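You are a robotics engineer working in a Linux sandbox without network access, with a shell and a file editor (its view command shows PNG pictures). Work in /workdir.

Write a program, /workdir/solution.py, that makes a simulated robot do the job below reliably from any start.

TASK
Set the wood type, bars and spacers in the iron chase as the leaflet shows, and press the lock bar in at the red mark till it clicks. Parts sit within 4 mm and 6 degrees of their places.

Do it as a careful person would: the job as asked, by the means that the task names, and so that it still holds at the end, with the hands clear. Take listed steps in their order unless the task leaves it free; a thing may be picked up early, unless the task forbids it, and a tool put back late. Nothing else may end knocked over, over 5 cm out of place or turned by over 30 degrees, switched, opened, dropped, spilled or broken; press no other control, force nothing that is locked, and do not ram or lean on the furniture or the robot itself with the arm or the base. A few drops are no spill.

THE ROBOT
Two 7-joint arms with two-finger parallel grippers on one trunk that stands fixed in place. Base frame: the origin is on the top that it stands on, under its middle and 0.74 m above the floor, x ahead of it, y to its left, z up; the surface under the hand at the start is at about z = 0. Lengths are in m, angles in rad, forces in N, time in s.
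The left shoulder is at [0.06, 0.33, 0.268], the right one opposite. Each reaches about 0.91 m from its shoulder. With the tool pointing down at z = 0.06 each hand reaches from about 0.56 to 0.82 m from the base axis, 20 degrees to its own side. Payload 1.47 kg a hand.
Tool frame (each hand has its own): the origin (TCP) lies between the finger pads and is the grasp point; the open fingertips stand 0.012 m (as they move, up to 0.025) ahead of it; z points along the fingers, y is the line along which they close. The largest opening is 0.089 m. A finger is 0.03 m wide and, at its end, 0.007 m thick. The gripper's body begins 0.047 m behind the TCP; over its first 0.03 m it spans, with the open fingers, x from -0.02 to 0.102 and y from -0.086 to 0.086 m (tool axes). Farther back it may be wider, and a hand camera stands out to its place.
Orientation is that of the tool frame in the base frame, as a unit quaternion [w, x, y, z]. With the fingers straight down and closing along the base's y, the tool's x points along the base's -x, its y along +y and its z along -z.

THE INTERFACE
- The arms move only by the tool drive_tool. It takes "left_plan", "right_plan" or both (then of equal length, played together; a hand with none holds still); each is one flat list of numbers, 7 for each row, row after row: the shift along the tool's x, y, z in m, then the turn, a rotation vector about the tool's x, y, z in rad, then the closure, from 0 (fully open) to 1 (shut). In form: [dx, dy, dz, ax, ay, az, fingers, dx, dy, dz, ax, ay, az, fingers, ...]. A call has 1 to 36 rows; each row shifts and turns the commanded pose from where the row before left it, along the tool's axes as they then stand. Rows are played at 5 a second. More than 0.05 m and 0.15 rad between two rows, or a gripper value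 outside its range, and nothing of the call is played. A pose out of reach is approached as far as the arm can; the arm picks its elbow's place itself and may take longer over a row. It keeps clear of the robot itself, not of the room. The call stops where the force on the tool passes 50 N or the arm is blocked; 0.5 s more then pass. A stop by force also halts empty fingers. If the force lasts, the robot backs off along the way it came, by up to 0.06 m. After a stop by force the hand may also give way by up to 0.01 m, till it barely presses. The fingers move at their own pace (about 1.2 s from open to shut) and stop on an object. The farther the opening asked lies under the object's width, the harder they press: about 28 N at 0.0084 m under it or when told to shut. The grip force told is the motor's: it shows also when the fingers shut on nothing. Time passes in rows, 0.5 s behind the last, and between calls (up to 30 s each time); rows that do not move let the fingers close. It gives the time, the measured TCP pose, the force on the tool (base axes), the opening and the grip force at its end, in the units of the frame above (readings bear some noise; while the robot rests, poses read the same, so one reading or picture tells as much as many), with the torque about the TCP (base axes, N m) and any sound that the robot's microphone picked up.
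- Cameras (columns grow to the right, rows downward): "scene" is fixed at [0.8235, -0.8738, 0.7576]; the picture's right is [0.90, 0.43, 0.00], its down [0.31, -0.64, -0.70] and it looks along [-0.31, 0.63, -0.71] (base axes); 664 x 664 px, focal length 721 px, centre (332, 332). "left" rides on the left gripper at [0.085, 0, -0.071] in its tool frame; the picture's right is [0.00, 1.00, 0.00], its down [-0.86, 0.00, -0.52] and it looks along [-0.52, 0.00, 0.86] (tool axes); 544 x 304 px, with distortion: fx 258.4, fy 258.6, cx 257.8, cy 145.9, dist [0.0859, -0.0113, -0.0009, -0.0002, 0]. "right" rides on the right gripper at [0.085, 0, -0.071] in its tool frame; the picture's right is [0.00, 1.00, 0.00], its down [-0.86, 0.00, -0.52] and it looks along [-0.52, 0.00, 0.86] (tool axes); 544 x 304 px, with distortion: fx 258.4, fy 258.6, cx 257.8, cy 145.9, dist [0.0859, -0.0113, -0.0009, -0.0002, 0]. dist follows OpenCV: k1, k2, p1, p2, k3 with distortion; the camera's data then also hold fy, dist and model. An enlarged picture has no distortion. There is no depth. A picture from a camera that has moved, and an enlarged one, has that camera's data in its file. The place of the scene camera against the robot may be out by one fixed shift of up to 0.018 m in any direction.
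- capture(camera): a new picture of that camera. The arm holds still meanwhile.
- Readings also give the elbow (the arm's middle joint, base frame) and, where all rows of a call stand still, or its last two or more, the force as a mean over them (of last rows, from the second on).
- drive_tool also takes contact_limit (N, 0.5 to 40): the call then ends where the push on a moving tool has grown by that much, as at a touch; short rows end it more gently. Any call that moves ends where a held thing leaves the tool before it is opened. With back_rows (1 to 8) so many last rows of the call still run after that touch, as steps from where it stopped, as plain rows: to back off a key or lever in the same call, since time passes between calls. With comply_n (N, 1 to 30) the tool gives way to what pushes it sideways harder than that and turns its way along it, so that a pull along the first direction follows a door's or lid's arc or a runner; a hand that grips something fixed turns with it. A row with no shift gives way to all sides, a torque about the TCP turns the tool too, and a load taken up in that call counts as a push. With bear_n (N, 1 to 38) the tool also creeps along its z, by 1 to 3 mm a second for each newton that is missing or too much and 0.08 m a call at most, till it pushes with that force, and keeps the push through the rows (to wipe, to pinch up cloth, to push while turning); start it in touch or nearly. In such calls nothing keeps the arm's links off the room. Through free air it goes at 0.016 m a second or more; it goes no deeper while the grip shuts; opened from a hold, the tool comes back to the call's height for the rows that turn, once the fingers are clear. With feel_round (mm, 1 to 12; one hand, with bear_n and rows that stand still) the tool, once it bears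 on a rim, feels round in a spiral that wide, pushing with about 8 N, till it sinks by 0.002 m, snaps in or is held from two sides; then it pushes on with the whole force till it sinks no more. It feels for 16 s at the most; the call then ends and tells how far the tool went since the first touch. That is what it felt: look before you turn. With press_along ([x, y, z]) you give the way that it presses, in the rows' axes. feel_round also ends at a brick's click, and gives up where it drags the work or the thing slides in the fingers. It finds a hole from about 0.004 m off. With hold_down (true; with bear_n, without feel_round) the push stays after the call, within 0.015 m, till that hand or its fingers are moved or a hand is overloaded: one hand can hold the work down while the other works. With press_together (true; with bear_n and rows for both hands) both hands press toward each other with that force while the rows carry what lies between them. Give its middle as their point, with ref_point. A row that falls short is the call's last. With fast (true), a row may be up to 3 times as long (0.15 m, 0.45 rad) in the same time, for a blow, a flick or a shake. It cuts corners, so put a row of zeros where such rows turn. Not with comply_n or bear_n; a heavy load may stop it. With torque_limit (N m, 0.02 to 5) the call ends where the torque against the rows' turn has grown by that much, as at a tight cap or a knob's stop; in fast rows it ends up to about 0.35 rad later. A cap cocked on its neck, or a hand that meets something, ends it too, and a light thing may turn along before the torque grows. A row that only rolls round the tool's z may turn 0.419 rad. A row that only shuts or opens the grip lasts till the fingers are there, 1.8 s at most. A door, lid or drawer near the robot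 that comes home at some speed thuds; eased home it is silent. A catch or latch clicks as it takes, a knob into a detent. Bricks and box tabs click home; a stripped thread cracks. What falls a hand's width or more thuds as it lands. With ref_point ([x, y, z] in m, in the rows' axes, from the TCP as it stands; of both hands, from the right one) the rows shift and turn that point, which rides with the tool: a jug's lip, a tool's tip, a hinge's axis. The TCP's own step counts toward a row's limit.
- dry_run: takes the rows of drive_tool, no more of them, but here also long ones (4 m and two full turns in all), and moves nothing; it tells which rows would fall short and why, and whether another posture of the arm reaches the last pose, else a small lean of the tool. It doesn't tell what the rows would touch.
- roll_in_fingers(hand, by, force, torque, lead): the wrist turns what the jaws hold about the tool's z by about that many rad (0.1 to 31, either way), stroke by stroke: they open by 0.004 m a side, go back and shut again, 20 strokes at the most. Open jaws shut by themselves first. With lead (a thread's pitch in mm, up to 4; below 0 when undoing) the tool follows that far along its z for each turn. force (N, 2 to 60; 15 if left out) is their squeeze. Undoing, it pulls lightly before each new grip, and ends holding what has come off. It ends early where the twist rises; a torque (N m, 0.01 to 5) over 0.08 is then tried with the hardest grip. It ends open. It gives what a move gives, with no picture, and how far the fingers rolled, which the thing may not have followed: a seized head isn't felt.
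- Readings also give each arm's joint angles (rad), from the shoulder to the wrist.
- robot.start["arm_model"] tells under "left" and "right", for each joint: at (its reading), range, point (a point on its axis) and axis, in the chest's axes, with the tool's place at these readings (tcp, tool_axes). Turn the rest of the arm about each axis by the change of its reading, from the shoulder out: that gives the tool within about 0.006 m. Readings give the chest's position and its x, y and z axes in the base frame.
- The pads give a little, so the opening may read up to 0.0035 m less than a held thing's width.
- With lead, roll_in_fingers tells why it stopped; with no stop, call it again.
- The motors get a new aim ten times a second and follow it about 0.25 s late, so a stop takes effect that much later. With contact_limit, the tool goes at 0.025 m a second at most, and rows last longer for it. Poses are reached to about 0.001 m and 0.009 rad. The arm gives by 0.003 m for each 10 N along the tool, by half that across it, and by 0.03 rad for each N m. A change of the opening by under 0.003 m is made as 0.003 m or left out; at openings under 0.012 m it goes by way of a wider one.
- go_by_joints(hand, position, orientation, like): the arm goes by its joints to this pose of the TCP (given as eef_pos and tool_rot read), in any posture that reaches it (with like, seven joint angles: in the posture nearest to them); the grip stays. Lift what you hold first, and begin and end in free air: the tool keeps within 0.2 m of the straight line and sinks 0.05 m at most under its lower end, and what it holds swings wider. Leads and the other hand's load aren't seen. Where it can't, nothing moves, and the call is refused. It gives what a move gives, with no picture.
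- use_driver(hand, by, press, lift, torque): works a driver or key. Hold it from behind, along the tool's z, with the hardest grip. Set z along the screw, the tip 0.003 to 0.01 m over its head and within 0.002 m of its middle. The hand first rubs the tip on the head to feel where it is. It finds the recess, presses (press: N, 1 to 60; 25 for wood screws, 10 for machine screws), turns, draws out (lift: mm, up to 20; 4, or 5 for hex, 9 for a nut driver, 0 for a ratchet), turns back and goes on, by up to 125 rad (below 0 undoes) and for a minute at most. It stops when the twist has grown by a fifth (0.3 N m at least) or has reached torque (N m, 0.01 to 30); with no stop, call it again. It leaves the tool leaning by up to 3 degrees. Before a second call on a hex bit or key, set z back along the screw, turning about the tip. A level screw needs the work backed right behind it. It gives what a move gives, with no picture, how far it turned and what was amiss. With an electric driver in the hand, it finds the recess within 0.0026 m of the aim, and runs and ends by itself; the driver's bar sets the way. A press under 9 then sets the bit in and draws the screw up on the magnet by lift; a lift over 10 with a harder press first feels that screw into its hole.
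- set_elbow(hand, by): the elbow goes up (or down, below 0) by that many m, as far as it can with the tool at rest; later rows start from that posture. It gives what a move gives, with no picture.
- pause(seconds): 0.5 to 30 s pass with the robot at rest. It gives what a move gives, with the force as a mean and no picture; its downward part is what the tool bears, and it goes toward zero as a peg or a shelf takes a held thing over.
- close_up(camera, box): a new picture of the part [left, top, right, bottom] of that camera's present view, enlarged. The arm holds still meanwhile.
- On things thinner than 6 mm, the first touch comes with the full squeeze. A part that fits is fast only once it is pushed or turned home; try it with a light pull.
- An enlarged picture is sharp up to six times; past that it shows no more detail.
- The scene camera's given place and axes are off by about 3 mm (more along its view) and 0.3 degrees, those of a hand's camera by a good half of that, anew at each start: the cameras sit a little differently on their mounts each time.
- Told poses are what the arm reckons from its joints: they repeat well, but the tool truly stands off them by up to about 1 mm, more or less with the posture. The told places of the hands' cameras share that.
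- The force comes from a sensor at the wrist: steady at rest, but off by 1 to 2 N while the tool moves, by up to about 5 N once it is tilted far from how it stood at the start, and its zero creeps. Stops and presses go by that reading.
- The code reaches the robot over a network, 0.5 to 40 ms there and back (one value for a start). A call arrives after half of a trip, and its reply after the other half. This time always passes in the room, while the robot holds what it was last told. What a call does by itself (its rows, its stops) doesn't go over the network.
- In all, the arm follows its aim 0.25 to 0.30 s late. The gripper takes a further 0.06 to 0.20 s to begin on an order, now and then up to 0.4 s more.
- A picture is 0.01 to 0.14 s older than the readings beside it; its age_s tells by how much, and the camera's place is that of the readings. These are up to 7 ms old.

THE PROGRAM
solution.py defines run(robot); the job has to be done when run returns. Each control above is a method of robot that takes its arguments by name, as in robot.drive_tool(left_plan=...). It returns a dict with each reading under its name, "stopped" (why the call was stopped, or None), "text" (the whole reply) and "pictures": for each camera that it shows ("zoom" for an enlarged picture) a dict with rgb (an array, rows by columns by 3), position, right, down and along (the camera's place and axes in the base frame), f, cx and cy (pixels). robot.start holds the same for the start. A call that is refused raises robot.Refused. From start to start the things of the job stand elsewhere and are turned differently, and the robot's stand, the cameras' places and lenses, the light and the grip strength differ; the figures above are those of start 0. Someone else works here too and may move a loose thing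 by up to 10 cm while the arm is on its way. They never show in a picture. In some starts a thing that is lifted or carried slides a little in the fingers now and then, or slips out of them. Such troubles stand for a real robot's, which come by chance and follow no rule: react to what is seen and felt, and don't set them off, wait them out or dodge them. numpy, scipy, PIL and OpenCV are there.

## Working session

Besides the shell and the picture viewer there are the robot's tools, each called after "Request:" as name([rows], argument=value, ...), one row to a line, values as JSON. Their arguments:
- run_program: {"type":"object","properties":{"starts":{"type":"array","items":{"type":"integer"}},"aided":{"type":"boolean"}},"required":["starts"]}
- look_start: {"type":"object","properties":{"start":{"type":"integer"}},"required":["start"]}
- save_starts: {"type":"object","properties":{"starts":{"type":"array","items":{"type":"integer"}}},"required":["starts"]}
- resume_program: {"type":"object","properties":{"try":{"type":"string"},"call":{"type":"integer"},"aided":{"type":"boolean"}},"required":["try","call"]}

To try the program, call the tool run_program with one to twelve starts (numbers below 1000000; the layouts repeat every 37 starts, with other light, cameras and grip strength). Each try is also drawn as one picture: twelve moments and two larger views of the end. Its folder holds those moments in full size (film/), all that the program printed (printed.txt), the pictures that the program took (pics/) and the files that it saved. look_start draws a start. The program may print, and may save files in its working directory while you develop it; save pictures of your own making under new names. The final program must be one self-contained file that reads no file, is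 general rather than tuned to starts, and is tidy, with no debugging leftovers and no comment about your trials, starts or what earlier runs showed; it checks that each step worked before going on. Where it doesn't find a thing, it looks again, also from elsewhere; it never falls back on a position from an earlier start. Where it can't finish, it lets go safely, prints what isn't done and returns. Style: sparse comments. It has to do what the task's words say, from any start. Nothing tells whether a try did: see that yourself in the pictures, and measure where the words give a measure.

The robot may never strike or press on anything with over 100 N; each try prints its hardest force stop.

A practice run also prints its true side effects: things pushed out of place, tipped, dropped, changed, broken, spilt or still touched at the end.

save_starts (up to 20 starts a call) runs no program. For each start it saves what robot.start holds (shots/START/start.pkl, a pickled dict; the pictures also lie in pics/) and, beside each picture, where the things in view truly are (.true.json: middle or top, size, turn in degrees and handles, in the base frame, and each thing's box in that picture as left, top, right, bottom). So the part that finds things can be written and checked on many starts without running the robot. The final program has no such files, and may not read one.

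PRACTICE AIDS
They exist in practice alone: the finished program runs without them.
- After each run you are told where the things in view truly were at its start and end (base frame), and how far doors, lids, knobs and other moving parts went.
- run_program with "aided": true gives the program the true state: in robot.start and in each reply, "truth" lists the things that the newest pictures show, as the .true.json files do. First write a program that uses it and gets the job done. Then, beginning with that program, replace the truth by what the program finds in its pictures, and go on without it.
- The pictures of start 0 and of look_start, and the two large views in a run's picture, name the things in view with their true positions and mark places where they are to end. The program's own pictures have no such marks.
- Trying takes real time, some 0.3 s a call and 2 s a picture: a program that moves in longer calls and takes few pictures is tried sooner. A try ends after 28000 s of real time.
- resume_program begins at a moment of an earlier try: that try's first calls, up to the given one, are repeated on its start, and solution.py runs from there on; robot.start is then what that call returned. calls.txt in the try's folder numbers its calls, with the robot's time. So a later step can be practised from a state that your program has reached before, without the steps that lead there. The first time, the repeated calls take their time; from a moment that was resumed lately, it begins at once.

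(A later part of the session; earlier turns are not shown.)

Request:
run_program(starts=[12,7,17,10,6,11,3,4], aided=true)

```text
start 12: the program ran to its end; ended at 873 s after 548 calls; force stops 0; side effects: none; picture: runs/016_start12/film.png
truly, at the start (base frame, m): furniture bar middle [0.331, -0.178, 0.018], turned -45.0 degrees; blank spacer middle [0.709, -0.351, 0.018], turned -47.0 degrees; poster letter o middle [0.888, -0.461, 0.019], turned -40.0 degrees; poster letter p middle [0.429, -0.18, 0.021], turned -45.0 degrees; poster letter e middle [0.387, -0.029, 0.021], turned -47.0 degrees; poster letter n middle [0.769, -0.583, 0.021], turned -3.0 degrees; blank spacer middle [0.703, -0.47, 0.018], turned -1.0 degrees; furniture bar middle [0.656, -0.503, 0.018], turned -45.0 degrees; poster letter s middle [0.483, -0.125, 0.021], turned -47.0 degrees; poster letter t middle [0.643, -0.374, 0.021], turned -40.0 degrees; poster letter u middle [0.41, -0.089, 0.021], turned -130.0 degrees; poster letter d middle [0.757, -0.4, 0.021], turned -42.0 degrees; poster letter i middle [0.32, -0.045, 0.021], turned 156.0 degrees; poster letter o middle [0.352, -0.127, 0.021], turned -150.0 degrees; furniture bar middle [0.295, -0.214, 0.018], turned -45.0 degrees; lock bar middle [0.602, -0.562, 0.02], turned 97.0 degrees
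truly, at the end (base frame, m): furniture bar middle [0.528, -0.307, 0.023], turned -45.0 degrees; blank spacer middle [0.504, -0.24, 0.023], turned -45.0 degrees; poster letter o middle [0.463, -0.286, 0.026], turned -45.0 degrees; poster letter p middle [0.557, -0.293, 0.026], turned -45.0 degrees; poster letter e middle [0.539, -0.275, 0.026], turned -45.0 degrees; poster letter n middle [0.521, -0.257, 0.026], turned 135.0 degrees; blank spacer middle [0.594, -0.329, 0.023], turned -45.0 degrees; furniture bar middle [0.571, -0.264, 0.023], turned -45.0 degrees; poster letter s middle [0.548, -0.37, 0.026], turned -45.0 degrees; poster letter t middle [0.53, -0.352, 0.026], turned -45.0 degrees; poster letter u middle [0.511, -0.334, 0.026], turned -45.0 degrees; poster letter d middle [0.492, -0.315, 0.026], turned -45.0 degrees; poster letter i middle [0.478, -0.3, 0.026], turned 135.0 degrees; poster letter o middle [0.576, -0.312, 0.026], turned 135.0 degrees; furniture bar middle [0.485, -0.35, 0.023], turned 135.0 degrees; lock bar middle [0.47, -0.364, 0.025], turned 135.0 degrees
The forme is set and the lock bar has clicked.

start 7: the program ran to its end; ended at 1018 s after 630 calls; force stops 0; side effects: none; picture: runs/016_start7/film.png
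truly, at the start (base frame, m): furniture bar middle [0.293, -0.155, 0.018], turned 137.0 degrees; blank spacer middle [0.682, -0.325, 0.018], turned 161.0 degrees; poster letter o middle [0.88, -0.456, 0.02], turned -5.0 degrees; poster letter p middle [0.436, -0.214, 0.021], turned 165.0 degrees; poster letter e middle [0.315, -0.04, 0.021], turned 130.0 degrees; poster letter n middle [0.751, -0.502, 0.021], turned -44.0 degrees; blank spacer middle [0.707, -0.471, 0.018], turned 68.0 degrees; furniture bar middle [0.641, -0.472, 0.018], turned -40.0 degrees; poster letter s middle [0.494, -0.155, 0.021], turned 45.0 degrees; poster letter t middle [0.655, -0.406, 0.021], turned -45.0 degrees; poster letter u middle [0.373, -0.054, 0.021], turned 47.0 degrees; poster letter d middle [0.757, -0.4, 0.021], turned -42.0 degrees; poster letter i middle [0.332, -0.083, 0.021], turned -45.0 degrees; poster letter o middle [0.358, -0.137, 0.021], turned 125.0 degrees; furniture bar middle [0.295, -0.214, 0.018], turned -45.0 degrees; lock bar middle [0.59, -0.564, 0.019], turned -173.0 degrees
truly, at the end (base frame, m): furniture bar middle [0.484, -0.35, 0.023], turned 135.0 degrees; blank spacer middle [0.504, -0.24, 0.023], turned -45.0 degrees; poster letter o middle [0.464, -0.286, 0.026], turned -45.0 degrees; poster letter p middle [0.557, -0.293, 0.026], turned -45.0 degrees; poster letter e middle [0.54, -0.275, 0.026], turned -45.0 degrees; poster letter n middle [0.522, -0.257, 0.026], turned -45.0 degrees; blank spacer middle [0.594, -0.33, 0.023], turned 135.0 degrees; furniture bar middle [0.571, -0.263, 0.023], turned -45.0 degrees; poster letter s middle [0.549, -0.371, 0.026], turned -45.0 degrees; poster letter t middle [0.53, -0.353, 0.026], turned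 -45.0 degrees; poster letter u middle [0.512, -0.334, 0.026], turned -45.0 degrees; poster letter d middle [0.493, -0.315, 0.026], turned -45.0 degrees; poster letter i middle [0.478, -0.3, 0.026], turned -45.0 degrees; poster letter o middle [0.576, -0.312, 0.026], turned 135.0 degrees; furniture bar middle [0.528, -0.307, 0.023], turned -45.0 degrees; lock bar middle [0.47, -0.364, 0.025], turned 135.0 degrees
The forme is set and the lock bar has clicked.

start 17: the program ran to its end; ended at 871 s after 537 calls; force stops 0; side effects: none; picture: runs/016_start17/film.png
truly, at the start (base frame, m): furniture bar middle [0.402, -0.249, 0.018], turned -45.0 degrees; blank spacer middle [0.745, -0.413, 0.018], turned -93.0 degrees; poster letter o middle [0.892, -0.523, 0.021], turned -122.0 degrees; poster letter p middle [0.495, -0.229, 0.021], turned -74.0 degrees; poster letter e middle [0.401, -0.049, 0.021], turned 134.0 degrees; poster letter n middle [0.827, -0.6, 0.021], turned -29.0 degrees; blank spacer middle [0.752, -0.523, 0.018], turned -53.0 degrees; furniture bar middle [0.727, -0.574, 0.018], turned -45.0 degrees; poster letter s middle [0.544, -0.201, 0.021], turned -138.0 degrees; poster letter t middle [0.725, -0.477, 0.021], turned -45.0 degrees; poster letter u middle [0.436, -0.095, 0.021], turned 131.0 degrees; poster letter d middle [0.828, -0.47, 0.021], turned -42.0 degrees; poster letter i middle [0.341, -0.12, 0.021], turned -32.0 degrees; poster letter o middle [0.416, -0.174, 0.021], turned -161.0 degrees; furniture bar middle [0.333, -0.305, 0.017], turned -71.0 degrees; lock bar middle [0.674, -0.588, 0.02], turned -35.0 degrees
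truly, at the end (base frame, m): furniture bar middle [0.599, -0.377, 0.023], turned -45.0 degrees; blank spacer middle [0.575, -0.31, 0.023], turned -45.0 degrees; poster letter o middle [0.533, -0.356, 0.026], turned 135.0 degrees; poster letter p middle [0.628, -0.363, 0.026], turned -45.0 degrees; poster letter e middle [0.61, -0.345, 0.026], turned -45.0 degrees; poster letter n middle [0.592, -0.327, 0.026], turned -45.0 degrees; blank spacer middle [0.664, -0.4, 0.023], turned 135.0 degrees; furniture bar middle [0.642, -0.334, 0.023], turned -45.0 degrees; poster letter s middle [0.618, -0.441, 0.026], turned -45.0 degrees; poster letter t middle [0.6, -0.423, 0.026], turned -45.0 degrees; poster letter u middle [0.582, -0.404, 0.026], turned -45.0 degrees; poster letter d middle [0.562, -0.386, 0.026], turned -45.0 degrees; poster letter i middle [0.548, -0.371, 0.026], turned -45.0 degrees; poster letter o middle [0.647, -0.382, 0.026], turned 135.0 degrees; furniture bar middle [0.555, -0.421, 0.023], turned 135.0 degrees; lock bar middle [0.541, -0.435, 0.025], turned -45.0 degrees
The forme is set and the lock bar has clicked.

start 10: the program ran to its end; ended at 876 s after 563 calls; force stops 0; side effects: none; picture: runs/016_start10/film.png
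truly, at the start (base frame, m): furniture bar middle [0.296, -0.214, 0.018], turned -45.0 degrees; blank spacer middle [0.674, -0.387, 0.018], turned -47.0 degrees; poster letter o middle [0.778, -0.475, 0.021], turned -158.0 degrees; poster letter p middle [0.387, -0.239, 0.021], turned 103.0 degrees; poster letter n middle [0.724, -0.559, 0.021], turned 142.0 degrees; blank spacer middle [0.668, -0.489, 0.018], turned -39.0 degrees; furniture bar middle [0.621, -0.539, 0.018], turned -45.0 degrees; poster letter s middle [0.429, -0.184, 0.021], turned 179.0 degrees; poster letter t middle [0.619, -0.441, 0.021], turned -45.0 degrees; poster letter u middle [0.409, -0.112, 0.021], turned 87.0 degrees; poster letter d middle [0.722, -0.435, 0.021], turned -42.0 degrees; poster letter i middle [0.302, -0.145, 0.021], turned -52.0 degrees; poster letter o middle [0.345, -0.167, 0.021], turned -45.0 degrees; furniture bar middle [0.24, -0.278, 0.017], turned 168.0 degrees; lock bar middle [0.585, -0.575, 0.02], turned -45.0 degrees; iron chase middle [0.484, -0.35, 0.019], turned -45.0 degrees
truly, at the end (base frame, m): furniture bar middle [0.536, -0.299, 0.023], turned -45.0 degrees; blank spacer middle [0.469, -0.275, 0.023], turned 135.0 degrees; poster letter o middle [0.541, -0.348, 0.026], turned -45.0 degrees; poster letter p middle [0.522, -0.328, 0.026], turned -45.0 degrees; poster letter e middle [0.504, -0.31, 0.026], turned -45.0 degrees; poster letter n middle [0.486, -0.292, 0.026], turned 135.0 degrees; blank spacer middle [0.559, -0.365, 0.023], turned -45.0 degrees; furniture bar middle [0.492, -0.342, 0.023], turned -45.0 degrees; poster letter s middle [0.513, -0.406, 0.026], turned -45.0 degrees; poster letter t middle [0.495, -0.388, 0.026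], turned -45.0 degrees; poster letter u middle [0.477, -0.369, 0.026], turned -45.0 degrees; poster letter d middle [0.457, -0.35, 0.026], turned -45.0 degrees; poster letter i middle [0.443, -0.335, 0.026], turned -45.0 degrees; poster letter o middle [0.428, -0.321, 0.026], turned 135.0 degrees; furniture bar middle [0.449, -0.385, 0.023], turned 135.0 degrees; lock bar middle [0.435, -0.399, 0.025], turned -45.0 degrees
The forme is set and the lock bar has clicked.

start 6: the program ran to its end; ended at 1006 s after 643 calls; force stops 0; side effects: none; picture: runs/016_start6/film.png
truly, at the start (base frame, m): furniture bar middle [0.331, -0.178, 0.018], turned -45.0 degrees; blank spacer middle [0.709, -0.351, 0.018], turned -47.0 degrees; poster letter o middle [0.854, -0.499, 0.021], turned -36.0 degrees; poster letter p middle [0.472, -0.185, 0.021], turned -134.0 degrees; poster letter e middle [0.387, -0.029, 0.021], turned -47.0 degrees; poster letter n middle [0.773, -0.575, 0.021], turned -41.0 degrees; blank spacer middle [0.703, -0.454, 0.018], turned -39.0 degrees; furniture bar middle [0.656, -0.503, 0.018], turned -45.0 degrees; poster letter s middle [0.483, -0.125, 0.021], turned -47.0 degrees; poster letter t middle [0.655, -0.406, 0.021], turned -45.0 degrees; poster letter u middle [0.435, -0.077, 0.021], turned -41.0 degrees; poster letter d middle [0.736, -0.4, 0.021], turned 102.0 degrees; poster letter i middle [0.313, -0.055, 0.021], turned 27.0 degrees; poster letter o middle [0.373, -0.117, 0.021], turned 35.0 degrees; furniture bar middle [0.254, -0.221, 0.017], turned -72.0 degrees; lock bar middle [0.62, -0.54, 0.02], turned -45.0 degrees
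truly, at the end (base frame, m): furniture bar middle [0.528, -0.307, 0.023], turned -45.0 degrees; blank spacer middle [0.504, -0.24, 0.023], turned 135.0 degrees; poster letter o middle [0.463, -0.285, 0.026], turned -45.0 degrees; poster letter p middle [0.557, -0.292, 0.026], turned -45.0 degrees; poster letter e middle [0.539, -0.275, 0.026], turned -45.0 degrees; poster letter n middle [0.521, -0.257, 0.026], turned -45.0 degrees; blank spacer middle [0.593, -0.329, 0.023], turned 135.0 degrees; furniture bar middle [0.571, -0.263, 0.023], turned -45.0 degrees; poster letter s middle [0.548, -0.371, 0.026], turned -45.0 degrees; poster letter t middle [0.53, -0.352, 0.026], turned -45.0 degrees; poster letter u middle [0.511, -0.334, 0.026], turned -45.0 degrees; poster letter d middle [0.492, -0.314, 0.026], turned -45.0 degrees; poster letter i middle [0.478, -0.3, 0.026], turned -45.0 degrees; poster letter o middle [0.576, -0.311, 0.026], turned -45.0 degrees; furniture bar middle [0.484, -0.35, 0.023], turned -45.0 degrees; lock bar middle [0.47, -0.364, 0.025], turned -45.0 degrees
The forme is set and the lock bar has clicked.

start 11: the program ran to its end; ended at 967 s after 592 calls; force stops 0; side effects: none; picture: runs/016_start11/film.png
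truly, at the start (base frame, m): furniture bar middle [0.331, -0.249, 0.018], turned -45.0 degrees; blank spacer middle [0.676, -0.393, 0.018], turned -48.0 degrees; poster letter o middle [0.853, -0.573, 0.021], turned 61.0 degrees; poster letter p middle [0.429, -0.25, 0.021], turned -45.0 degrees; poster letter e middle [0.375, -0.077, 0.021], turned 144.0 degrees; poster letter n middle [0.767, -0.616, 0.021], turned -76.0 degrees; blank spacer middle [0.716, -0.527, 0.018], turned -83.0 degrees; furniture bar middle [0.656, -0.574, 0.018], turned -45.0 degrees; poster letter s middle [0.483, -0.196, 0.021], turned -47.0 degrees; poster letter t middle [0.643, -0.491, 0.021], turned 88.0 degrees; poster letter u middle [0.4, -0.162, 0.021], turned -147.0 degrees; poster letter d middle [0.744, -0.458, 0.021], turned 176.0 degrees; poster letter i middle [0.32, -0.111, 0.021], turned 80.0 degrees; poster letter o middle [0.368, -0.216, 0.021], turned 172.0 degrees; furniture bar middle [0.311, -0.337, 0.018], turned 167.0 degrees; lock bar middle [0.653, -0.643, 0.02], turned -45.0 degrees
truly, at the end (base frame, m): furniture bar middle [0.485, -0.421, 0.023], turned -45.0 degrees; blank spacer middle [0.504, -0.311, 0.023], turned -45.0 degrees; poster letter o middle [0.463, -0.356, 0.026], turned 135.0 degrees; poster letter p middle [0.557, -0.363, 0.026], turned -45.0 degrees; poster letter e middle [0.539, -0.346, 0.026], turned -45.0 degrees; poster letter n middle [0.521, -0.328, 0.026], turned 135.0 degrees; blank spacer middle [0.593, -0.4, 0.023], turned -45.0 degrees; furniture bar middle [0.528, -0.378, 0.023], turned -45.0 degrees; poster letter s middle [0.548, -0.441, 0.026], turned -45.0 degrees; poster letter t middle [0.53, -0.422, 0.026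], turned -45.0 degrees; poster letter u middle [0.511, -0.404, 0.026], turned -45.0 degrees; poster letter d middle [0.492, -0.385, 0.026], turned -45.0 degrees; poster letter i middle [0.478, -0.37, 0.026], turned 135.0 degrees; poster letter o middle [0.576, -0.382, 0.026], turned -45.0 degrees; furniture bar middle [0.571, -0.334, 0.023], turned 135.0 degrees; lock bar middle [0.47, -0.435, 0.025], turned -45.0 degrees
The forme is set and the lock bar has clicked.

start 3: the program ran to its end; ended at 1050 s after 666 calls; force stops 0; side effects: none; picture: runs/016_start3/film.png
truly, at the start (base frame, m): furniture bar middle [0.331, -0.178, 0.018], turned -45.0 degrees; blank spacer middle [0.683, -0.331, 0.018], turned 141.0 degrees; poster letter o middle [0.834, -0.537, 0.021], turned -135.0 degrees; poster letter p middle [0.429, -0.18, 0.021], turned -45.0 degrees; poster letter e middle [0.401, -0.019, 0.021], turned -92.0 degrees; poster letter n middle [0.771, -0.495, 0.021], turned -117.0 degrees; blank spacer middle [0.703, -0.454, 0.018], turned -39.0 degrees; furniture bar middle [0.656, -0.503, 0.018], turned -45.0 degrees; poster letter s middle [0.503, -0.143, 0.021], turned -172.0 degrees; poster letter t middle [0.655, -0.406, 0.021], turned -45.0 degrees; poster letter u middle [0.248, -0.083, 0.021], turned 9.0 degrees; poster letter d middle [0.757, -0.4, 0.021], turned -42.0 degrees; poster letter i middle [0.332, -0.083, 0.021], turned -45.0 degrees; poster letter o middle [0.38, -0.132, 0.021], turned -45.0 degrees; furniture bar middle [0.295, -0.214, 0.018], turned -45.0 degrees; lock bar middle [0.624, -0.569, 0.02], turned -64.0 degrees
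truly, at the end (base frame, m): furniture bar middle [0.485, -0.35, 0.023], turned 135.0 degrees; blank spacer middle [0.504, -0.24, 0.023], turned -45.0 degrees; poster letter o middle [0.463, -0.285, 0.026], turned -45.0 degrees; poster letter p middle [0.557, -0.292, 0.026], turned -45.0 degrees; poster letter e middle [0.539, -0.275, 0.026], turned -45.0 degrees; poster letter n middle [0.521, -0.257, 0.026], turned -45.0 degrees; blank spacer middle [0.594, -0.329, 0.023], turned -45.0 degrees; furniture bar middle [0.571, -0.263, 0.023], turned -45.0 degrees; poster letter s middle [0.548, -0.37, 0.026], turned -45.0 degrees; poster letter t middle [0.53, -0.352, 0.026], turned -45.0 degrees; poster letter u middle [0.512, -0.333, 0.026], turned -45.0 degrees; poster letter d middle [0.492, -0.314, 0.026], turned -45.0 degrees; poster letter i middle [0.478, -0.3, 0.026], turned -45.0 degrees; poster letter o middle [0.576, -0.312, 0.026], turned 135.0 degrees; furniture bar middle [0.528, -0.307, 0.023], turned -45.0 degrees; lock bar middle [0.47, -0.364, 0.025], turned -45.0 degrees
The forme is set and the lock bar has clicked.

start 4: the program ran to its end; ended at 813 s after 524 calls; force stops 0; side effects: none; picture: runs/016_start4/film.png
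truly, at the start (base frame, m): furniture bar middle [0.314, -0.164, 0.018], turned 138.0 degrees; blank spacer middle [0.709, -0.351, 0.018], turned -47.0 degrees; poster letter o middle [0.805, -0.448, 0.021], turned -53.0 degrees; poster letter p middle [0.429, -0.18, 0.021], turned -45.0 degrees; poster letter e middle [0.373, -0.02, 0.021], turned -48.0 degrees; poster letter n middle [0.763, -0.496, 0.021], turned 166.0 degrees; blank spacer middle [0.703, -0.454, 0.018], turned -39.0 degrees; furniture bar middle [0.656, -0.503, 0.018], turned -45.0 degrees; poster letter s middle [0.494, -0.107, 0.021], turned 153.0 degrees; poster letter t middle [0.655, -0.406, 0.021], turned -45.0 degrees; poster letter u middle [0.435, -0.077, 0.021], turned -41.0 degrees; poster letter d middle [0.757, -0.4, 0.021], turned -42.0 degrees; poster letter i middle [0.277, -0.051, 0.021], turned -96.0 degrees; poster letter o middle [0.397, -0.12, 0.021], turned -151.0 degrees; furniture bar middle [0.295, -0.214, 0.018], turned -45.0 degrees; lock bar middle [0.558, -0.532, 0.019], turned -178.0 degrees
truly, at the end (base frame, m): furniture bar middle [0.484, -0.35, 0.023], turned -45.0 degrees; blank spacer middle [0.504, -0.24, 0.023], turned 135.0 degrees; poster letter o middle [0.463, -0.285, 0.026], turned -45.0 degrees; poster letter p middle [0.557, -0.293, 0.026], turned -45.0 degrees; poster letter e middle [0.539, -0.275, 0.026], turned -45.0 degrees; poster letter n middle [0.521, -0.257, 0.026], turned -45.0 degrees; blank spacer middle [0.593, -0.329, 0.023], turned -45.0 degrees; furniture bar middle [0.571, -0.264, 0.023], turned -45.0 degrees; poster letter s middle [0.547, -0.37, 0.026], turned -45.0 degrees; poster letter t middle [0.529, -0.352, 0.026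], turned -45.0 degrees; poster letter u middle [0.511, -0.333, 0.026], turned -45.0 degrees; poster letter d middle [0.492, -0.314, 0.026], turned -45.0 degrees; poster letter i middle [0.477, -0.3, 0.026], turned -45.0 degrees; poster letter o middle [0.576, -0.312, 0.026], turned 135.0 degrees; furniture bar middle [0.527, -0.307, 0.023], turned 135.0 degrees; lock bar middle [0.47, -0.364, 0.025], turned 135.0 degrees
The forme is set and the lock bar has clicked.
```

```bash
cd /workdir; for r in runs/016*; do echo "== $r"; grep -E "TROUBLE|STRAY|heard|REFUSED|Trace|pushed [0-9]+ left|recovered|follow|real" $r/log.txt | cut -c1-220; grep "inspect 16/16" $r/log.txt | tail -1 | cut -c1-420; done
```

```text
== runs/016_start10
   #485 lower TROUBLE the bar met something in the chase
#496 recovered
      #557 drive bear=18  ['heard: snap'] [-8.6, 1.8, 17.8]
real 963 s
   #562 inspect 16/16 ba(-0.4,0.7,-0.0|0.92) sp(-0.9,0.8,0.1|0.95) N(-0.9,0.8,0.0|0.92) E(-1.2,0.9,0.1|0.91) P(-1.1,0.7,0.0|0.94) O(-0.6,0.9,-0.3|0.92) sp(0.1,0.8,-0.1|0.95) ba(0.1,1.1,0.1|0.50) O(0.1,1.7,-0.2|0.97) I(-0.2,1.7,0.1|0.99) D(-0.6,1.7,-0.0|0.98) U(-0.3,1.6,-0.0|0.98) T(-0.3,1.6,0.2|0.96) S(-0.3,1.6,-0.4|0.90) ba(-0.2,1.6,-0.1|0.68) lo(-0.1,0.0,-0.0|0.88) TRUE-EST [-0.1 -0.1 -1.2] yaw -0 tilt 0 
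== runs/016_start11
   #151 lower TROUBLE the E met something in the chase
   #161 inspect 2/3 ba(0.5,0.7,-0.0|0.81) sp(-0.2,0.9,0.5|0.93) TRUE-EST [ 0.6 -0.3  0.2] yaw -0 tilt 0 STRAY N(-41,41,12 t0 0.32)
#161 recovered
      #586 drive bear=25  ['heard: snap'] [-12.0, 3.0, 26.1]
real 1049 s
   #591 inspect 16/16 ba(0.6,0.7,-0.1|0.95) sp(-0.6,0.9,-0.0|0.98) N(-0.7,0.8,-0.1|0.94) E(-0.9,0.9,0.1|0.95) P(-1.2,0.7,0.0|0.94) O(-1.4,0.8,-0.4|0.87) sp(-1.1,0.8,-0.2|0.99) ba(0.4,1.3,-0.1|0.52) O(-0.4,1.8,-0.0|0.96) I(-0.8,1.7,-0.1|0.98) D(-1.0,1.6,0.0|0.98) U(-1.3,1.5,-0.1|0.97) T(-1.6,1.5,0.0|0.94) S(-1.7,1.4,-0.5|0.89) ba(0.4,1.9,-0.2|0.64) lo(-0.0,0.0,0.1|0.91) TRUE-EST [ 0.1 -0.6 -1.1] yaw -0 tilt 0 
== runs/016_start12
   #395 pushed 10 left [-0.5  1. ] opening 0
      #542 drive bear=25  ['heard: snap'] [-11.7, 0.5, 25.1]
real 947 s
   #547 inspect 16/16 ba(0.3,0.7,-0.0|0.95) sp(-0.8,0.9,0.0|0.97) N(-0.7,0.7,0.1|0.93) E(-0.9,0.8,0.0|0.94) P(-1.2,0.7,-0.1|0.93) O(-1.4,0.8,-0.3|0.88) sp(-0.9,0.9,-0.0|0.99) ba(0.8,1.5,0.3|0.55) O(0.0,1.3,-0.3|0.95) I(-0.4,1.3,0.0|0.99) D(-0.6,1.2,0.1|0.99) U(-0.8,1.2,0.1|0.97) T(-1.2,1.4,0.5|0.92) S(-1.1,1.5,0.2|0.88) ba(0.3,1.4,-0.0|0.69) lo(-0.0,-0.1,-0.0|0.91) TRUE-EST [-0.6 -0.3 -1.1] yaw -0 tilt 0 
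== runs/016_start17
      #531 drive bear=25  ['heard: snap'] [-12.6, 2.9, 25.7]
real 943 s
   #536 inspect 16/16 ba(-0.3,0.7,0.0|0.96) sp(-0.6,0.8,0.3|0.97) N(-1.0,0.8,0.1|0.94) E(-1.2,0.7,0.1|0.93) P(-1.4,0.7,-0.0|0.93) O(-1.7,0.7,-0.4|0.88) sp(-1.4,0.9,0.1|0.98) ba(-0.0,1.4,0.1|0.56) O(-0.3,1.1,0.2|0.94) I(-0.8,0.8,0.3|0.96) D(-1.0,0.5,0.3|0.97) U(-1.3,1.3,0.2|0.96) T(-1.7,0.4,0.4|0.93) S(-1.6,0.7,-0.0|0.87) ba(0.6,0.9,0.3|0.68) lo(-0.0,0.1,-0.1|0.90) TRUE-EST [-0.  -0.3 -1. ] yaw 0 tilt 0 
== runs/016_start3
   #210 pushed 3 left [ 1.  -0.2] opening 0
   #416 pick TROUBLE the I is no longer where it was
#421 recovered
   #619 lower TROUBLE the lock met something in the chase
#629 recovered
      #660 drive bear=25  ['heard: snap'] [-10.3, -1.3, 25.1]
real 1123 s
   #665 inspect 16/16 ba(0.0,0.5,0.1|0.90) sp(-0.3,0.7,0.0|0.91) N(-0.9,0.7,0.0|0.88) E(-1.1,0.6,-0.0|0.88) P(-1.3,0.5,-0.1|0.89) O(-1.0,0.7,-0.6|0.86) sp(-0.7,0.7,-0.1|0.94) ba(0.5,0.7,-0.1|0.58) O(-0.1,2.0,-0.7|0.91) I(-0.4,1.8,0.0|0.94) D(-0.6,1.8,0.0|0.94) U(-0.9,1.8,-0.1|0.95) T(-1.3,1.7,0.1|0.90) S(-1.2,1.8,-0.2|0.86) ba(-0.0,0.4,-0.0|0.58) lo(-0.1,0.2,-0.2|0.88) TRUE-EST [-0.5  1.  -1.3] yaw 0 tilt 0 
== runs/016_start4
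      #518 drive bear=18  ['heard: snap'] [-9.6, 0.6, 16.7]
real 876 s
   #523 inspect 16/16 ba(0.5,0.6,-0.1|0.90) sp(-0.9,0.6,0.2|0.92) N(-0.9,0.6,-0.2|0.93) E(-1.1,0.3,-0.1|0.92) P(-1.3,0.2,-0.0|0.91) O(-1.5,0.2,-1.0|0.86) sp(-1.4,0.6,0.1|0.93) ba(-0.6,1.2,-0.0|0.54) O(-0.5,1.6,-0.2|0.93) I(-1.0,1.4,-0.1|0.98) D(-1.2,1.4,0.0|0.95) U(-1.5,1.2,-0.1|0.95) T(-1.7,1.0,0.1|0.92) S(-1.8,1.1,-0.8|0.86) ba(-0.3,0.5,-0.1|0.54) lo(-0.1,0.1,-0.1|0.89) TRUE-EST [-0.1 -0.7 -1.7] yaw 0 tilt 0 
== runs/016_start6
   #565 lower TROUBLE the lock met something in the chase
#577 recovered
   #596 lower TROUBLE the lock met something in the chase
#606 recovered
      #636 drive bear=18  ['heard: snap'] [-7.4, 1.3, 16.7]
real 1065 s
   #642 inspect 16/16 ba(-0.1,0.7,-0.0|0.95) sp(-0.7,0.8,0.1|0.96) N(-1.0,1.0,-0.0|0.94) E(-1.2,0.7,0.1|0.93) P(-1.5,0.6,-0.0|0.94) O(-1.7,0.8,-0.3|0.89) sp(-1.7,0.8,-0.3|0.98) ba(0.6,1.1,0.0|0.53) O(-0.4,1.4,-0.1|0.95) I(-0.5,1.4,0.1|1.00) D(-0.7,1.4,0.1|0.98) U(-1.0,1.4,0.0|0.97) T(-1.4,1.2,0.2|0.93) S(-0.8,1.4,-0.2|0.89) ba(0.1,1.3,0.3|0.68) lo(-0.0,0.0,0.1|0.90) TRUE-EST [-0.1 -0.4 -1. ] yaw -0 tilt 0 
== runs/016_start7
   #351 pushed 9 left [-0.9  1.2] opening 0
   #444 pick TROUBLE the S is no longer where it was
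#453 recovered
   #498 lower TROUBLE the bar met something in the chase
#507 recovered
   #555 lower TROUBLE the lock met something in the chase
#565 recovered
   #584 lower TROUBLE the lock met something in the chase
#593 recovered
      #624 drive bear=18  ['heard: snap'] [-9.0, -1.6, 18.8]
real 1076 s
   #629 inspect 16/16 ba(-0.3,0.6,-0.0|0.94) sp(-0.8,0.7,0.4|0.95) N(-0.1,0.9,0.1|0.91) E(-0.3,0.7,0.1|0.92) P(-0.5,0.4,-0.1|0.91) O(-0.7,0.4,-0.4|0.87) sp(-0.0,0.7,-0.2|0.94) ba(0.0,1.2,-0.2|0.59) O(0.5,1.7,0.1|0.94) I(0.1,1.4,-0.3|0.97) D(0.4,1.4,-0.1|0.95) U(0.2,1.4,0.0|0.94) T(-0.2,1.4,-0.1|0.90) S(-0.2,1.0,-0.6|0.85) ba(-0.2,1.2,-0.5|0.66) lo(-0.1,0.0,-0.2|0.90) TRUE-EST [-0.3 -0.2 -1.3] yaw 0 tilt 0 
```

View /workdir/runs/016_start12/film.png

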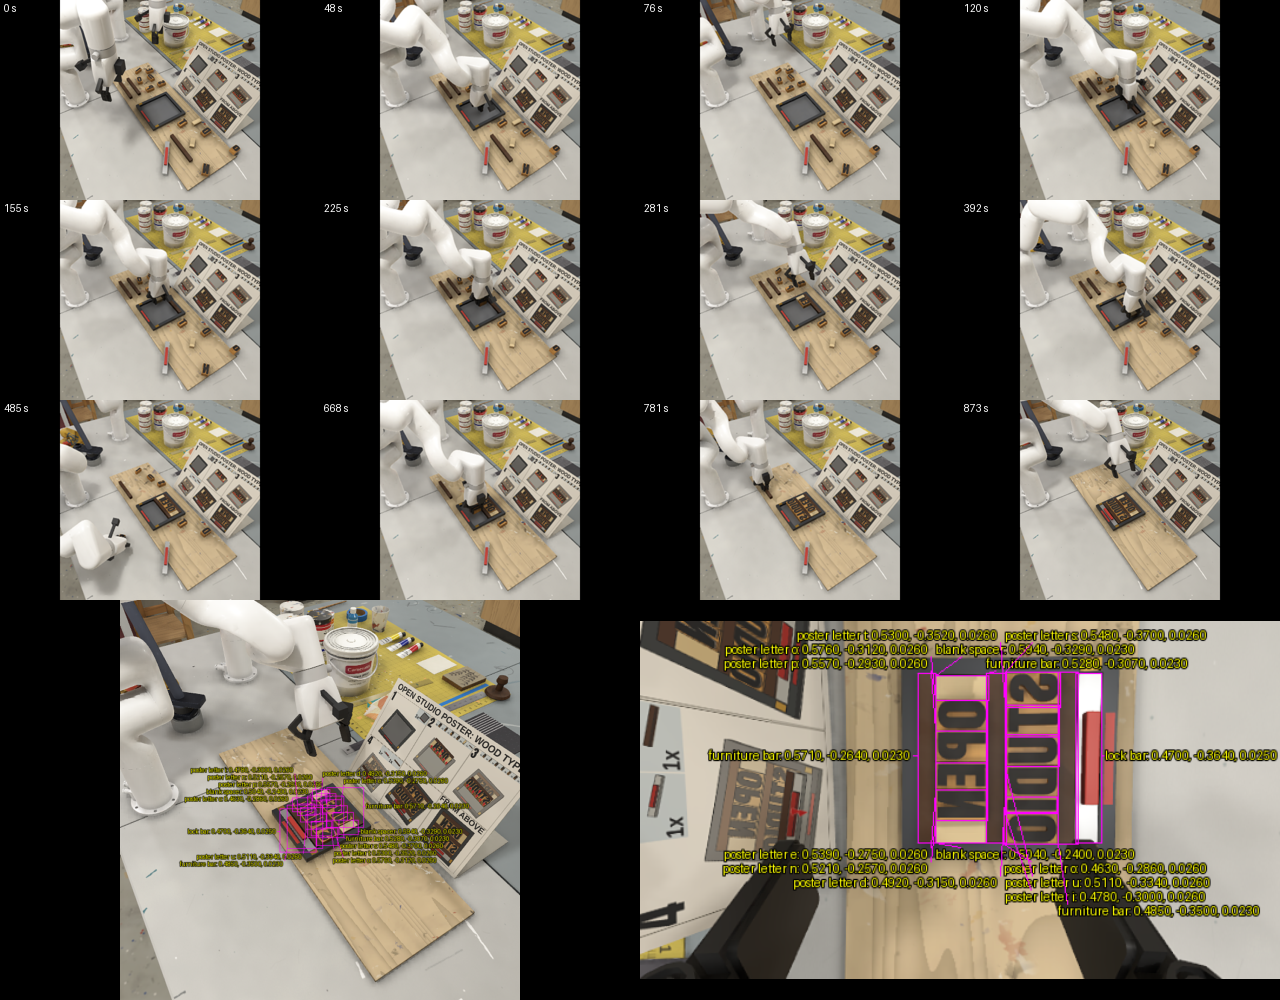

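```bash
cd /workdir; for r in 016_start10 016_start11 016_start3 016_start6 016_start7; do echo "== $r"; grep -B9 -A3 "met something in" runs/$r/log.txt | cut -c1-200; done
```

```text
== 016_start10
   #463 picked bar open 34 width 16.0 read 16.1 lean 19 TRUE-EST [-0.8 -1.1 -0.2] yaw -0 tilt 11
      #465 drive cont=3.0 row 12 touch  [-0.5, 0.3, 0.0]
   #467 released [ 150.2 -244.5   -6.5] [   0.3   -0.1 -179.9]
      #469 go_by    [-0.7, 0.4, 0.3]
#472 t=743 SLOT 14 bar(149,-245,-5 t0 0.87) loose 2 TRUE-EST [-0.8 -0.2 -0.1] yaw -0 tilt 0
   #478 picked bar open 34 width 16.0 read 16.1 lean 0 TRUE-EST [-1.  -0.2 -0.1] yaw -0 tilt 0
   #480 held [0. 0. 0.] [0. 0. 0.] 0.89 TRUE-EST [-0.1 -0.1 -0.1] yaw -0 tilt 0
      #484 drive cont=4.0 row 2 touch  [1.3, -1.7, -0.2]
      #485 drive cont=4.0 row 5 touch  [1.7, -2.1, -0.8]
   #485 lower TROUBLE the bar met something in the chase
      #489 drive cont=3.0 row 13 touch  [-0.8, 0.3, 0.2]
   #491 released [ 250.2 -246.    -5.4] [-0.1  0.3 -0.1]
   #496 inspect 14/14 ba(0.1,1.1,0.1|0.49) S(-0.3,0.2,-0.4|0.91) TRUE-EST [-0.4 -1.  -0.2] yaw 0 tilt 0 
== 016_start11
   #120 picked N open 63 width 45.0 read 44.8 lean 0 TRUE-EST [-0.3  0.7  0.3] yaw -0 tilt 0
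   #122 held [ 0.   0.  -3.1] [0. 0. 0.] 0.73 TRUE-EST [ 0.5 -0.1 -3.2] yaw -0 tilt 1
   #127 released [ -0.3 -11.3   0.8] [ 0.   0.  -0.1]
   #133 pushed 2 back [-0.3  0.5] opening 0
   #137 inspect 3/3 N(0.1,0.7,-0.1|0.91) TRUE-EST [-0.2 -1.3  0.3] yaw 0 tilt 0 
#141 t=247 SLOT 3 E(-320,115,7 t0 0.79) loose 13 TRUE-EST [-0.4 -0.4  0.3] yaw 0 tilt 0
   #147 picked E open 54 width 45.0 read 44.8 lean 0 TRUE-EST [ 0.2 -0.7  0.3] yaw 0 tilt 0
   #149 held [ 0.   0.  -6.5] [0. 0. 0.] 0.79 TRUE-EST [-0.6 -0.4 -7.4] yaw 0 tilt 4
      #151 drive cont=4.0 row 4 touch  [-0.5, -0.1, 1.1]
   #151 lower TROUBLE the E met something in the chase
      #155 drive cont=3.0 row 11 touch  [-0.6, 0.0, 0.9]
   #157 released [ 150.2 -185.1    1.7] [  0.2   0.1 179.8]
   #161 inspect 2/3 ba(0.5,0.7,-0.0|0.81) sp(-0.2,0.9,0.5|0.93) TRUE-EST [ 0.6 -0.3  0.2] yaw -0 tilt 0 STRAY N(-41,41,12 t0 0.32)
== 016_start3
   #583 held [0. 0. 0.] [0. 0. 0.] 0.89 TRUE-EST [-1.4  1.2 -0.2] yaw -0 tilt 0
      #586 drive cont=3.0 row 6 touch  [1.1, -1.5, -0.1]
   #590 released [  1.4 -11.3   4.6] [ 0.  -0.1 -0. ]
   #596 pushed 14 back [1.4 0.5] opening 33
   #600 inspect 15/15 ba(0.5,0.7,-0.1|0.49) ba(-0.3,2.0,0.1|0.85) TRUE-EST [-0.6  0.8  0.4] yaw 0 tilt 0 
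#604 t=956 SLOT 15 lock(253,-107,6 t0 0.80) loose 1 TRUE-EST [-0.2  2.3  0.1] yaw -0 tilt 0
   #610 picked lock open 38 width 12.0 read 11.9 lean 0 TRUE-EST [-0.   1.9  0.1] yaw -0 tilt 0
   #612 held [0. 0. 0.] [0. 0. 0.] 0.80 TRUE-EST [-0.6  1.4  0.6] yaw -0 tilt 0
      #619 drive cont=4.0 row 4 touch  [1.6, -1.3, -1.8]
   #619 lower TROUBLE the lock met something in the chase
      #622 drive cont=3.0 row 12 touch  [0.9, -0.6, 0.7]
   #624 released [ 249.8 -243.9   -3.1] [0.2 0.2 0.2]
      #626 go_by    [1.0, -0.6, 0.0]
== 016_start6
   #529 held [0. 0. 0.] [0. 0. 0.] 0.83 TRUE-EST [-1.4  0.3 -0.4] yaw -0 tilt 0
      #532 drive cont=3.0 row 6 touch  [0.5, 0.5, 0.5]
   #536 released [  0.5 -11.3   5.6] [ 0.1 -0.1 -0.1]
   #542 pushed 14 back [0.5 0.9] opening 33
   #546 inspect 15/15 ba(0.6,1.1,0.0|0.48) ba(0.1,1.7,-0.0|0.93) TRUE-EST [-0.4 -0.5  0.1] yaw 0 tilt 0 
#550 t=866 SLOT 15 lock(230,-88,6 t0 0.81) loose 1 TRUE-EST [-0.7  0.3 -0.3] yaw 0 tilt 0
   #556 picked lock open 38 width 12.0 read 12.1 lean 0 TRUE-EST [-0.9  0.3 -0.3] yaw 0 tilt 0
   #558 held [0. 0. 0.] [0. 0. 0.] 0.79 TRUE-EST [-0.5 -0.6 -0.2] yaw -0 tilt 0
      #565 drive cont=4.0 row 4 touch  [3.0, -1.1, -1.2]
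   #565 lower TROUBLE the lock met something in the chase
      #569 drive cont=3.0 row 13 touch  [-0.3, 0.9, 1.6]
   #571 released [ 250.2 -244.5   -3.2] [ 0.1  0.3 -0. ]
      #574 go_by    [0.4, 0.7, 0.6]
   #577 inspect 15/15 ba(0.6,1.1,0.0|0.54) ba(0.3,1.7,0.1|0.92) TRUE-EST [-0.5 -0.5  0.1] yaw -0 tilt 0 
#577 recovered
#581 t=911 SLOT 15 lock(250,-244,-3 t0 0.74) loose 1 TRUE-EST [-0.4  0.  -0.3] yaw -0 tilt 0
   #587 picked lock open 38 width 12.0 read 12.1 lean 0 TRUE-EST [-0.6  0.2 -0.3] yaw 0 tilt 0
   #589 held [0. 0. 0.] [0. 0. 0.] 0.79 TRUE-EST [-0.4  0.2 -0.3] yaw 0 tilt 0
      #595 drive cont=4.0 row 2 touch  [2.3, -0.9, 0.6]
      #596 drive cont=4.0 row 3 touch  [1.9, -1.2, -0.9]
   #596 lower TROUBLE the lock met something in the chase
      #600 drive cont=3.0 row 12 touch  [-1.0, 1.7, 3.1]
   #602 released [ 250.6 -244.9   -2.8] [-0.   0.1  0.3]
   #606 inspect 15/15 ba(0.6,1.1,0.0|0.54) ba(0.3,1.7,0.1|0.93) TRUE-EST [-0.4 -0.6  0.1] yaw 0 tilt 0 
== 016_start7
   #463 picked S open 63 width 45.0 read 44.8 lean 0 TRUE-EST [-0.4 -0.6  0.3] yaw 1 tilt 0
   #465 held [0. 0. 0.] [0. 0. 0.] 0.82 TRUE-EST [ 0.1 -0.3  0.4] yaw 0 tilt 0
   #471 released [ -0.8 -10.9   1.8] [ 0.1 -0.1  0.1]
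   #477 pushed 13 back [-0.8  0.8] opening 0
   #481 inspect 14/14 ba(0.0,1.2,-0.2|0.61) S(-0.3,0.0,-0.3|0.85) TRUE-EST [-0.2 -0.   0.1] yaw 0 tilt 0 
#485 t=796 SLOT 14 bar(-273,-47,4 t0 0.90) loose 2 TRUE-EST [-0.8 -0.5  0.3] yaw 0 tilt 0
   #491 picked bar open 34 width 16.0 read 16.0 lean 0 TRUE-EST [-0.8 -0.5  0.3] yaw 0 tilt 0
   #493 held [0. 0. 0.] [0. 0. 0.] 0.84 TRUE-EST [-0.9  0.2  0.4] yaw 0 tilt 1
      #498 drive cont=4.0 row 3 touch  [1.6, -2.8, -0.2]
   #498 lower TROUBLE the bar met something in the chase
      #501 drive cont=3.0 row 13 touch  [-0.1, -0.9, 0.9]
   #503 released [ 249.9 -245.7   -5.6] [-0.2 -0.1 -0.2]
   #507 inspect 14/14 ba(0.0,1.2,-0.2|0.59) S(-0.3,0.3,-0.1|0.85) TRUE-EST [-0.1 -0.   0.1] yaw 0 tilt 0 
--
   #519 held [0. 0. 0.] [0. 0. 0.] 0.89 TRUE-EST [ 0.   0.4 -0.1] yaw 0 tilt 0
   #526 released [ -0.6 -10.6   5.3] [-0.2 -0.1  0.1]
   #532 pushed 14 back [-0.6  0.6] opening 33
   #536 inspect 15/15 ba(0.0,1.2,-0.2|0.53) ba(-0.0,1.4,-0.2|0.85) TRUE-EST [-0.5 -0.1  0.1] yaw 0 tilt 0 
#540 t=878 SLOT 15 lock(226,-127,5 t8 0.78) loose 1 TRUE-EST [-0.8  0.3 -0.6] yaw -0 tilt 7
   #546 picked lock open 38 width 12.0 read 12.0 lean 7 TRUE-EST [-0.7  0.3 -0.5] yaw -0 tilt 7
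   #548 held [0. 0. 0.] [0. 0. 0.] 0.78 TRUE-EST [-0.2  0.  -0. ] yaw -0 tilt 2
      #554 drive cont=4.0 row 2 touch  [1.0, -3.0, -0.3]
      #555 drive cont=4.0 row 3 touch  [2.1, -2.9, -1.9]
   #555 lower TROUBLE the lock met something in the chase
      #558 drive cont=3.0 row 12 touch  [-0.4, -0.5, 0.6]
   #560 released [ 251.6 -244.2   -2.8] [ 0.1 -0.1  0. ]
   #565 inspect 15/15 ba(0.0,1.2,-0.2|0.61) ba(-0.0,1.5,-0.1|0.90) TRUE-EST [-0.4 -0.2  0.1] yaw 0 tilt 0 
#565 recovered
#569 t=923 SLOT 15 lock(251,-245,-3 t0 0.76) loose 1 TRUE-EST [-0.7 -0.2 -0.2] yaw 0 tilt 0
   #575 picked lock open 38 width 12.0 read 12.0 lean 0 TRUE-EST [-0.7 -0.5 -0.2] yaw -0 tilt 0
   #577 held [0. 0. 0.] [0. 0. 0.] 0.78 TRUE-EST [-0.9  0.4 -0.3] yaw -0 tilt 1
      #584 drive cont=4.0 row 4 touch  [1.3, -2.9, -1.6]
   #584 lower TROUBLE the lock met something in the chase
      #587 drive cont=3.0 row 12 touch  [-0.9, -0.4, 0.2]
   #589 released [ 250.7 -244.4   -3.1] [ 0.1  0.  -0.1]
   #593 inspect 15/15 ba(0.0,1.2,-0.2|0.53) ba(-0.0,1.6,-0.1|0.83) TRUE-EST [-0.5 -0.2  0.1] yaw 0 tilt 0 
```

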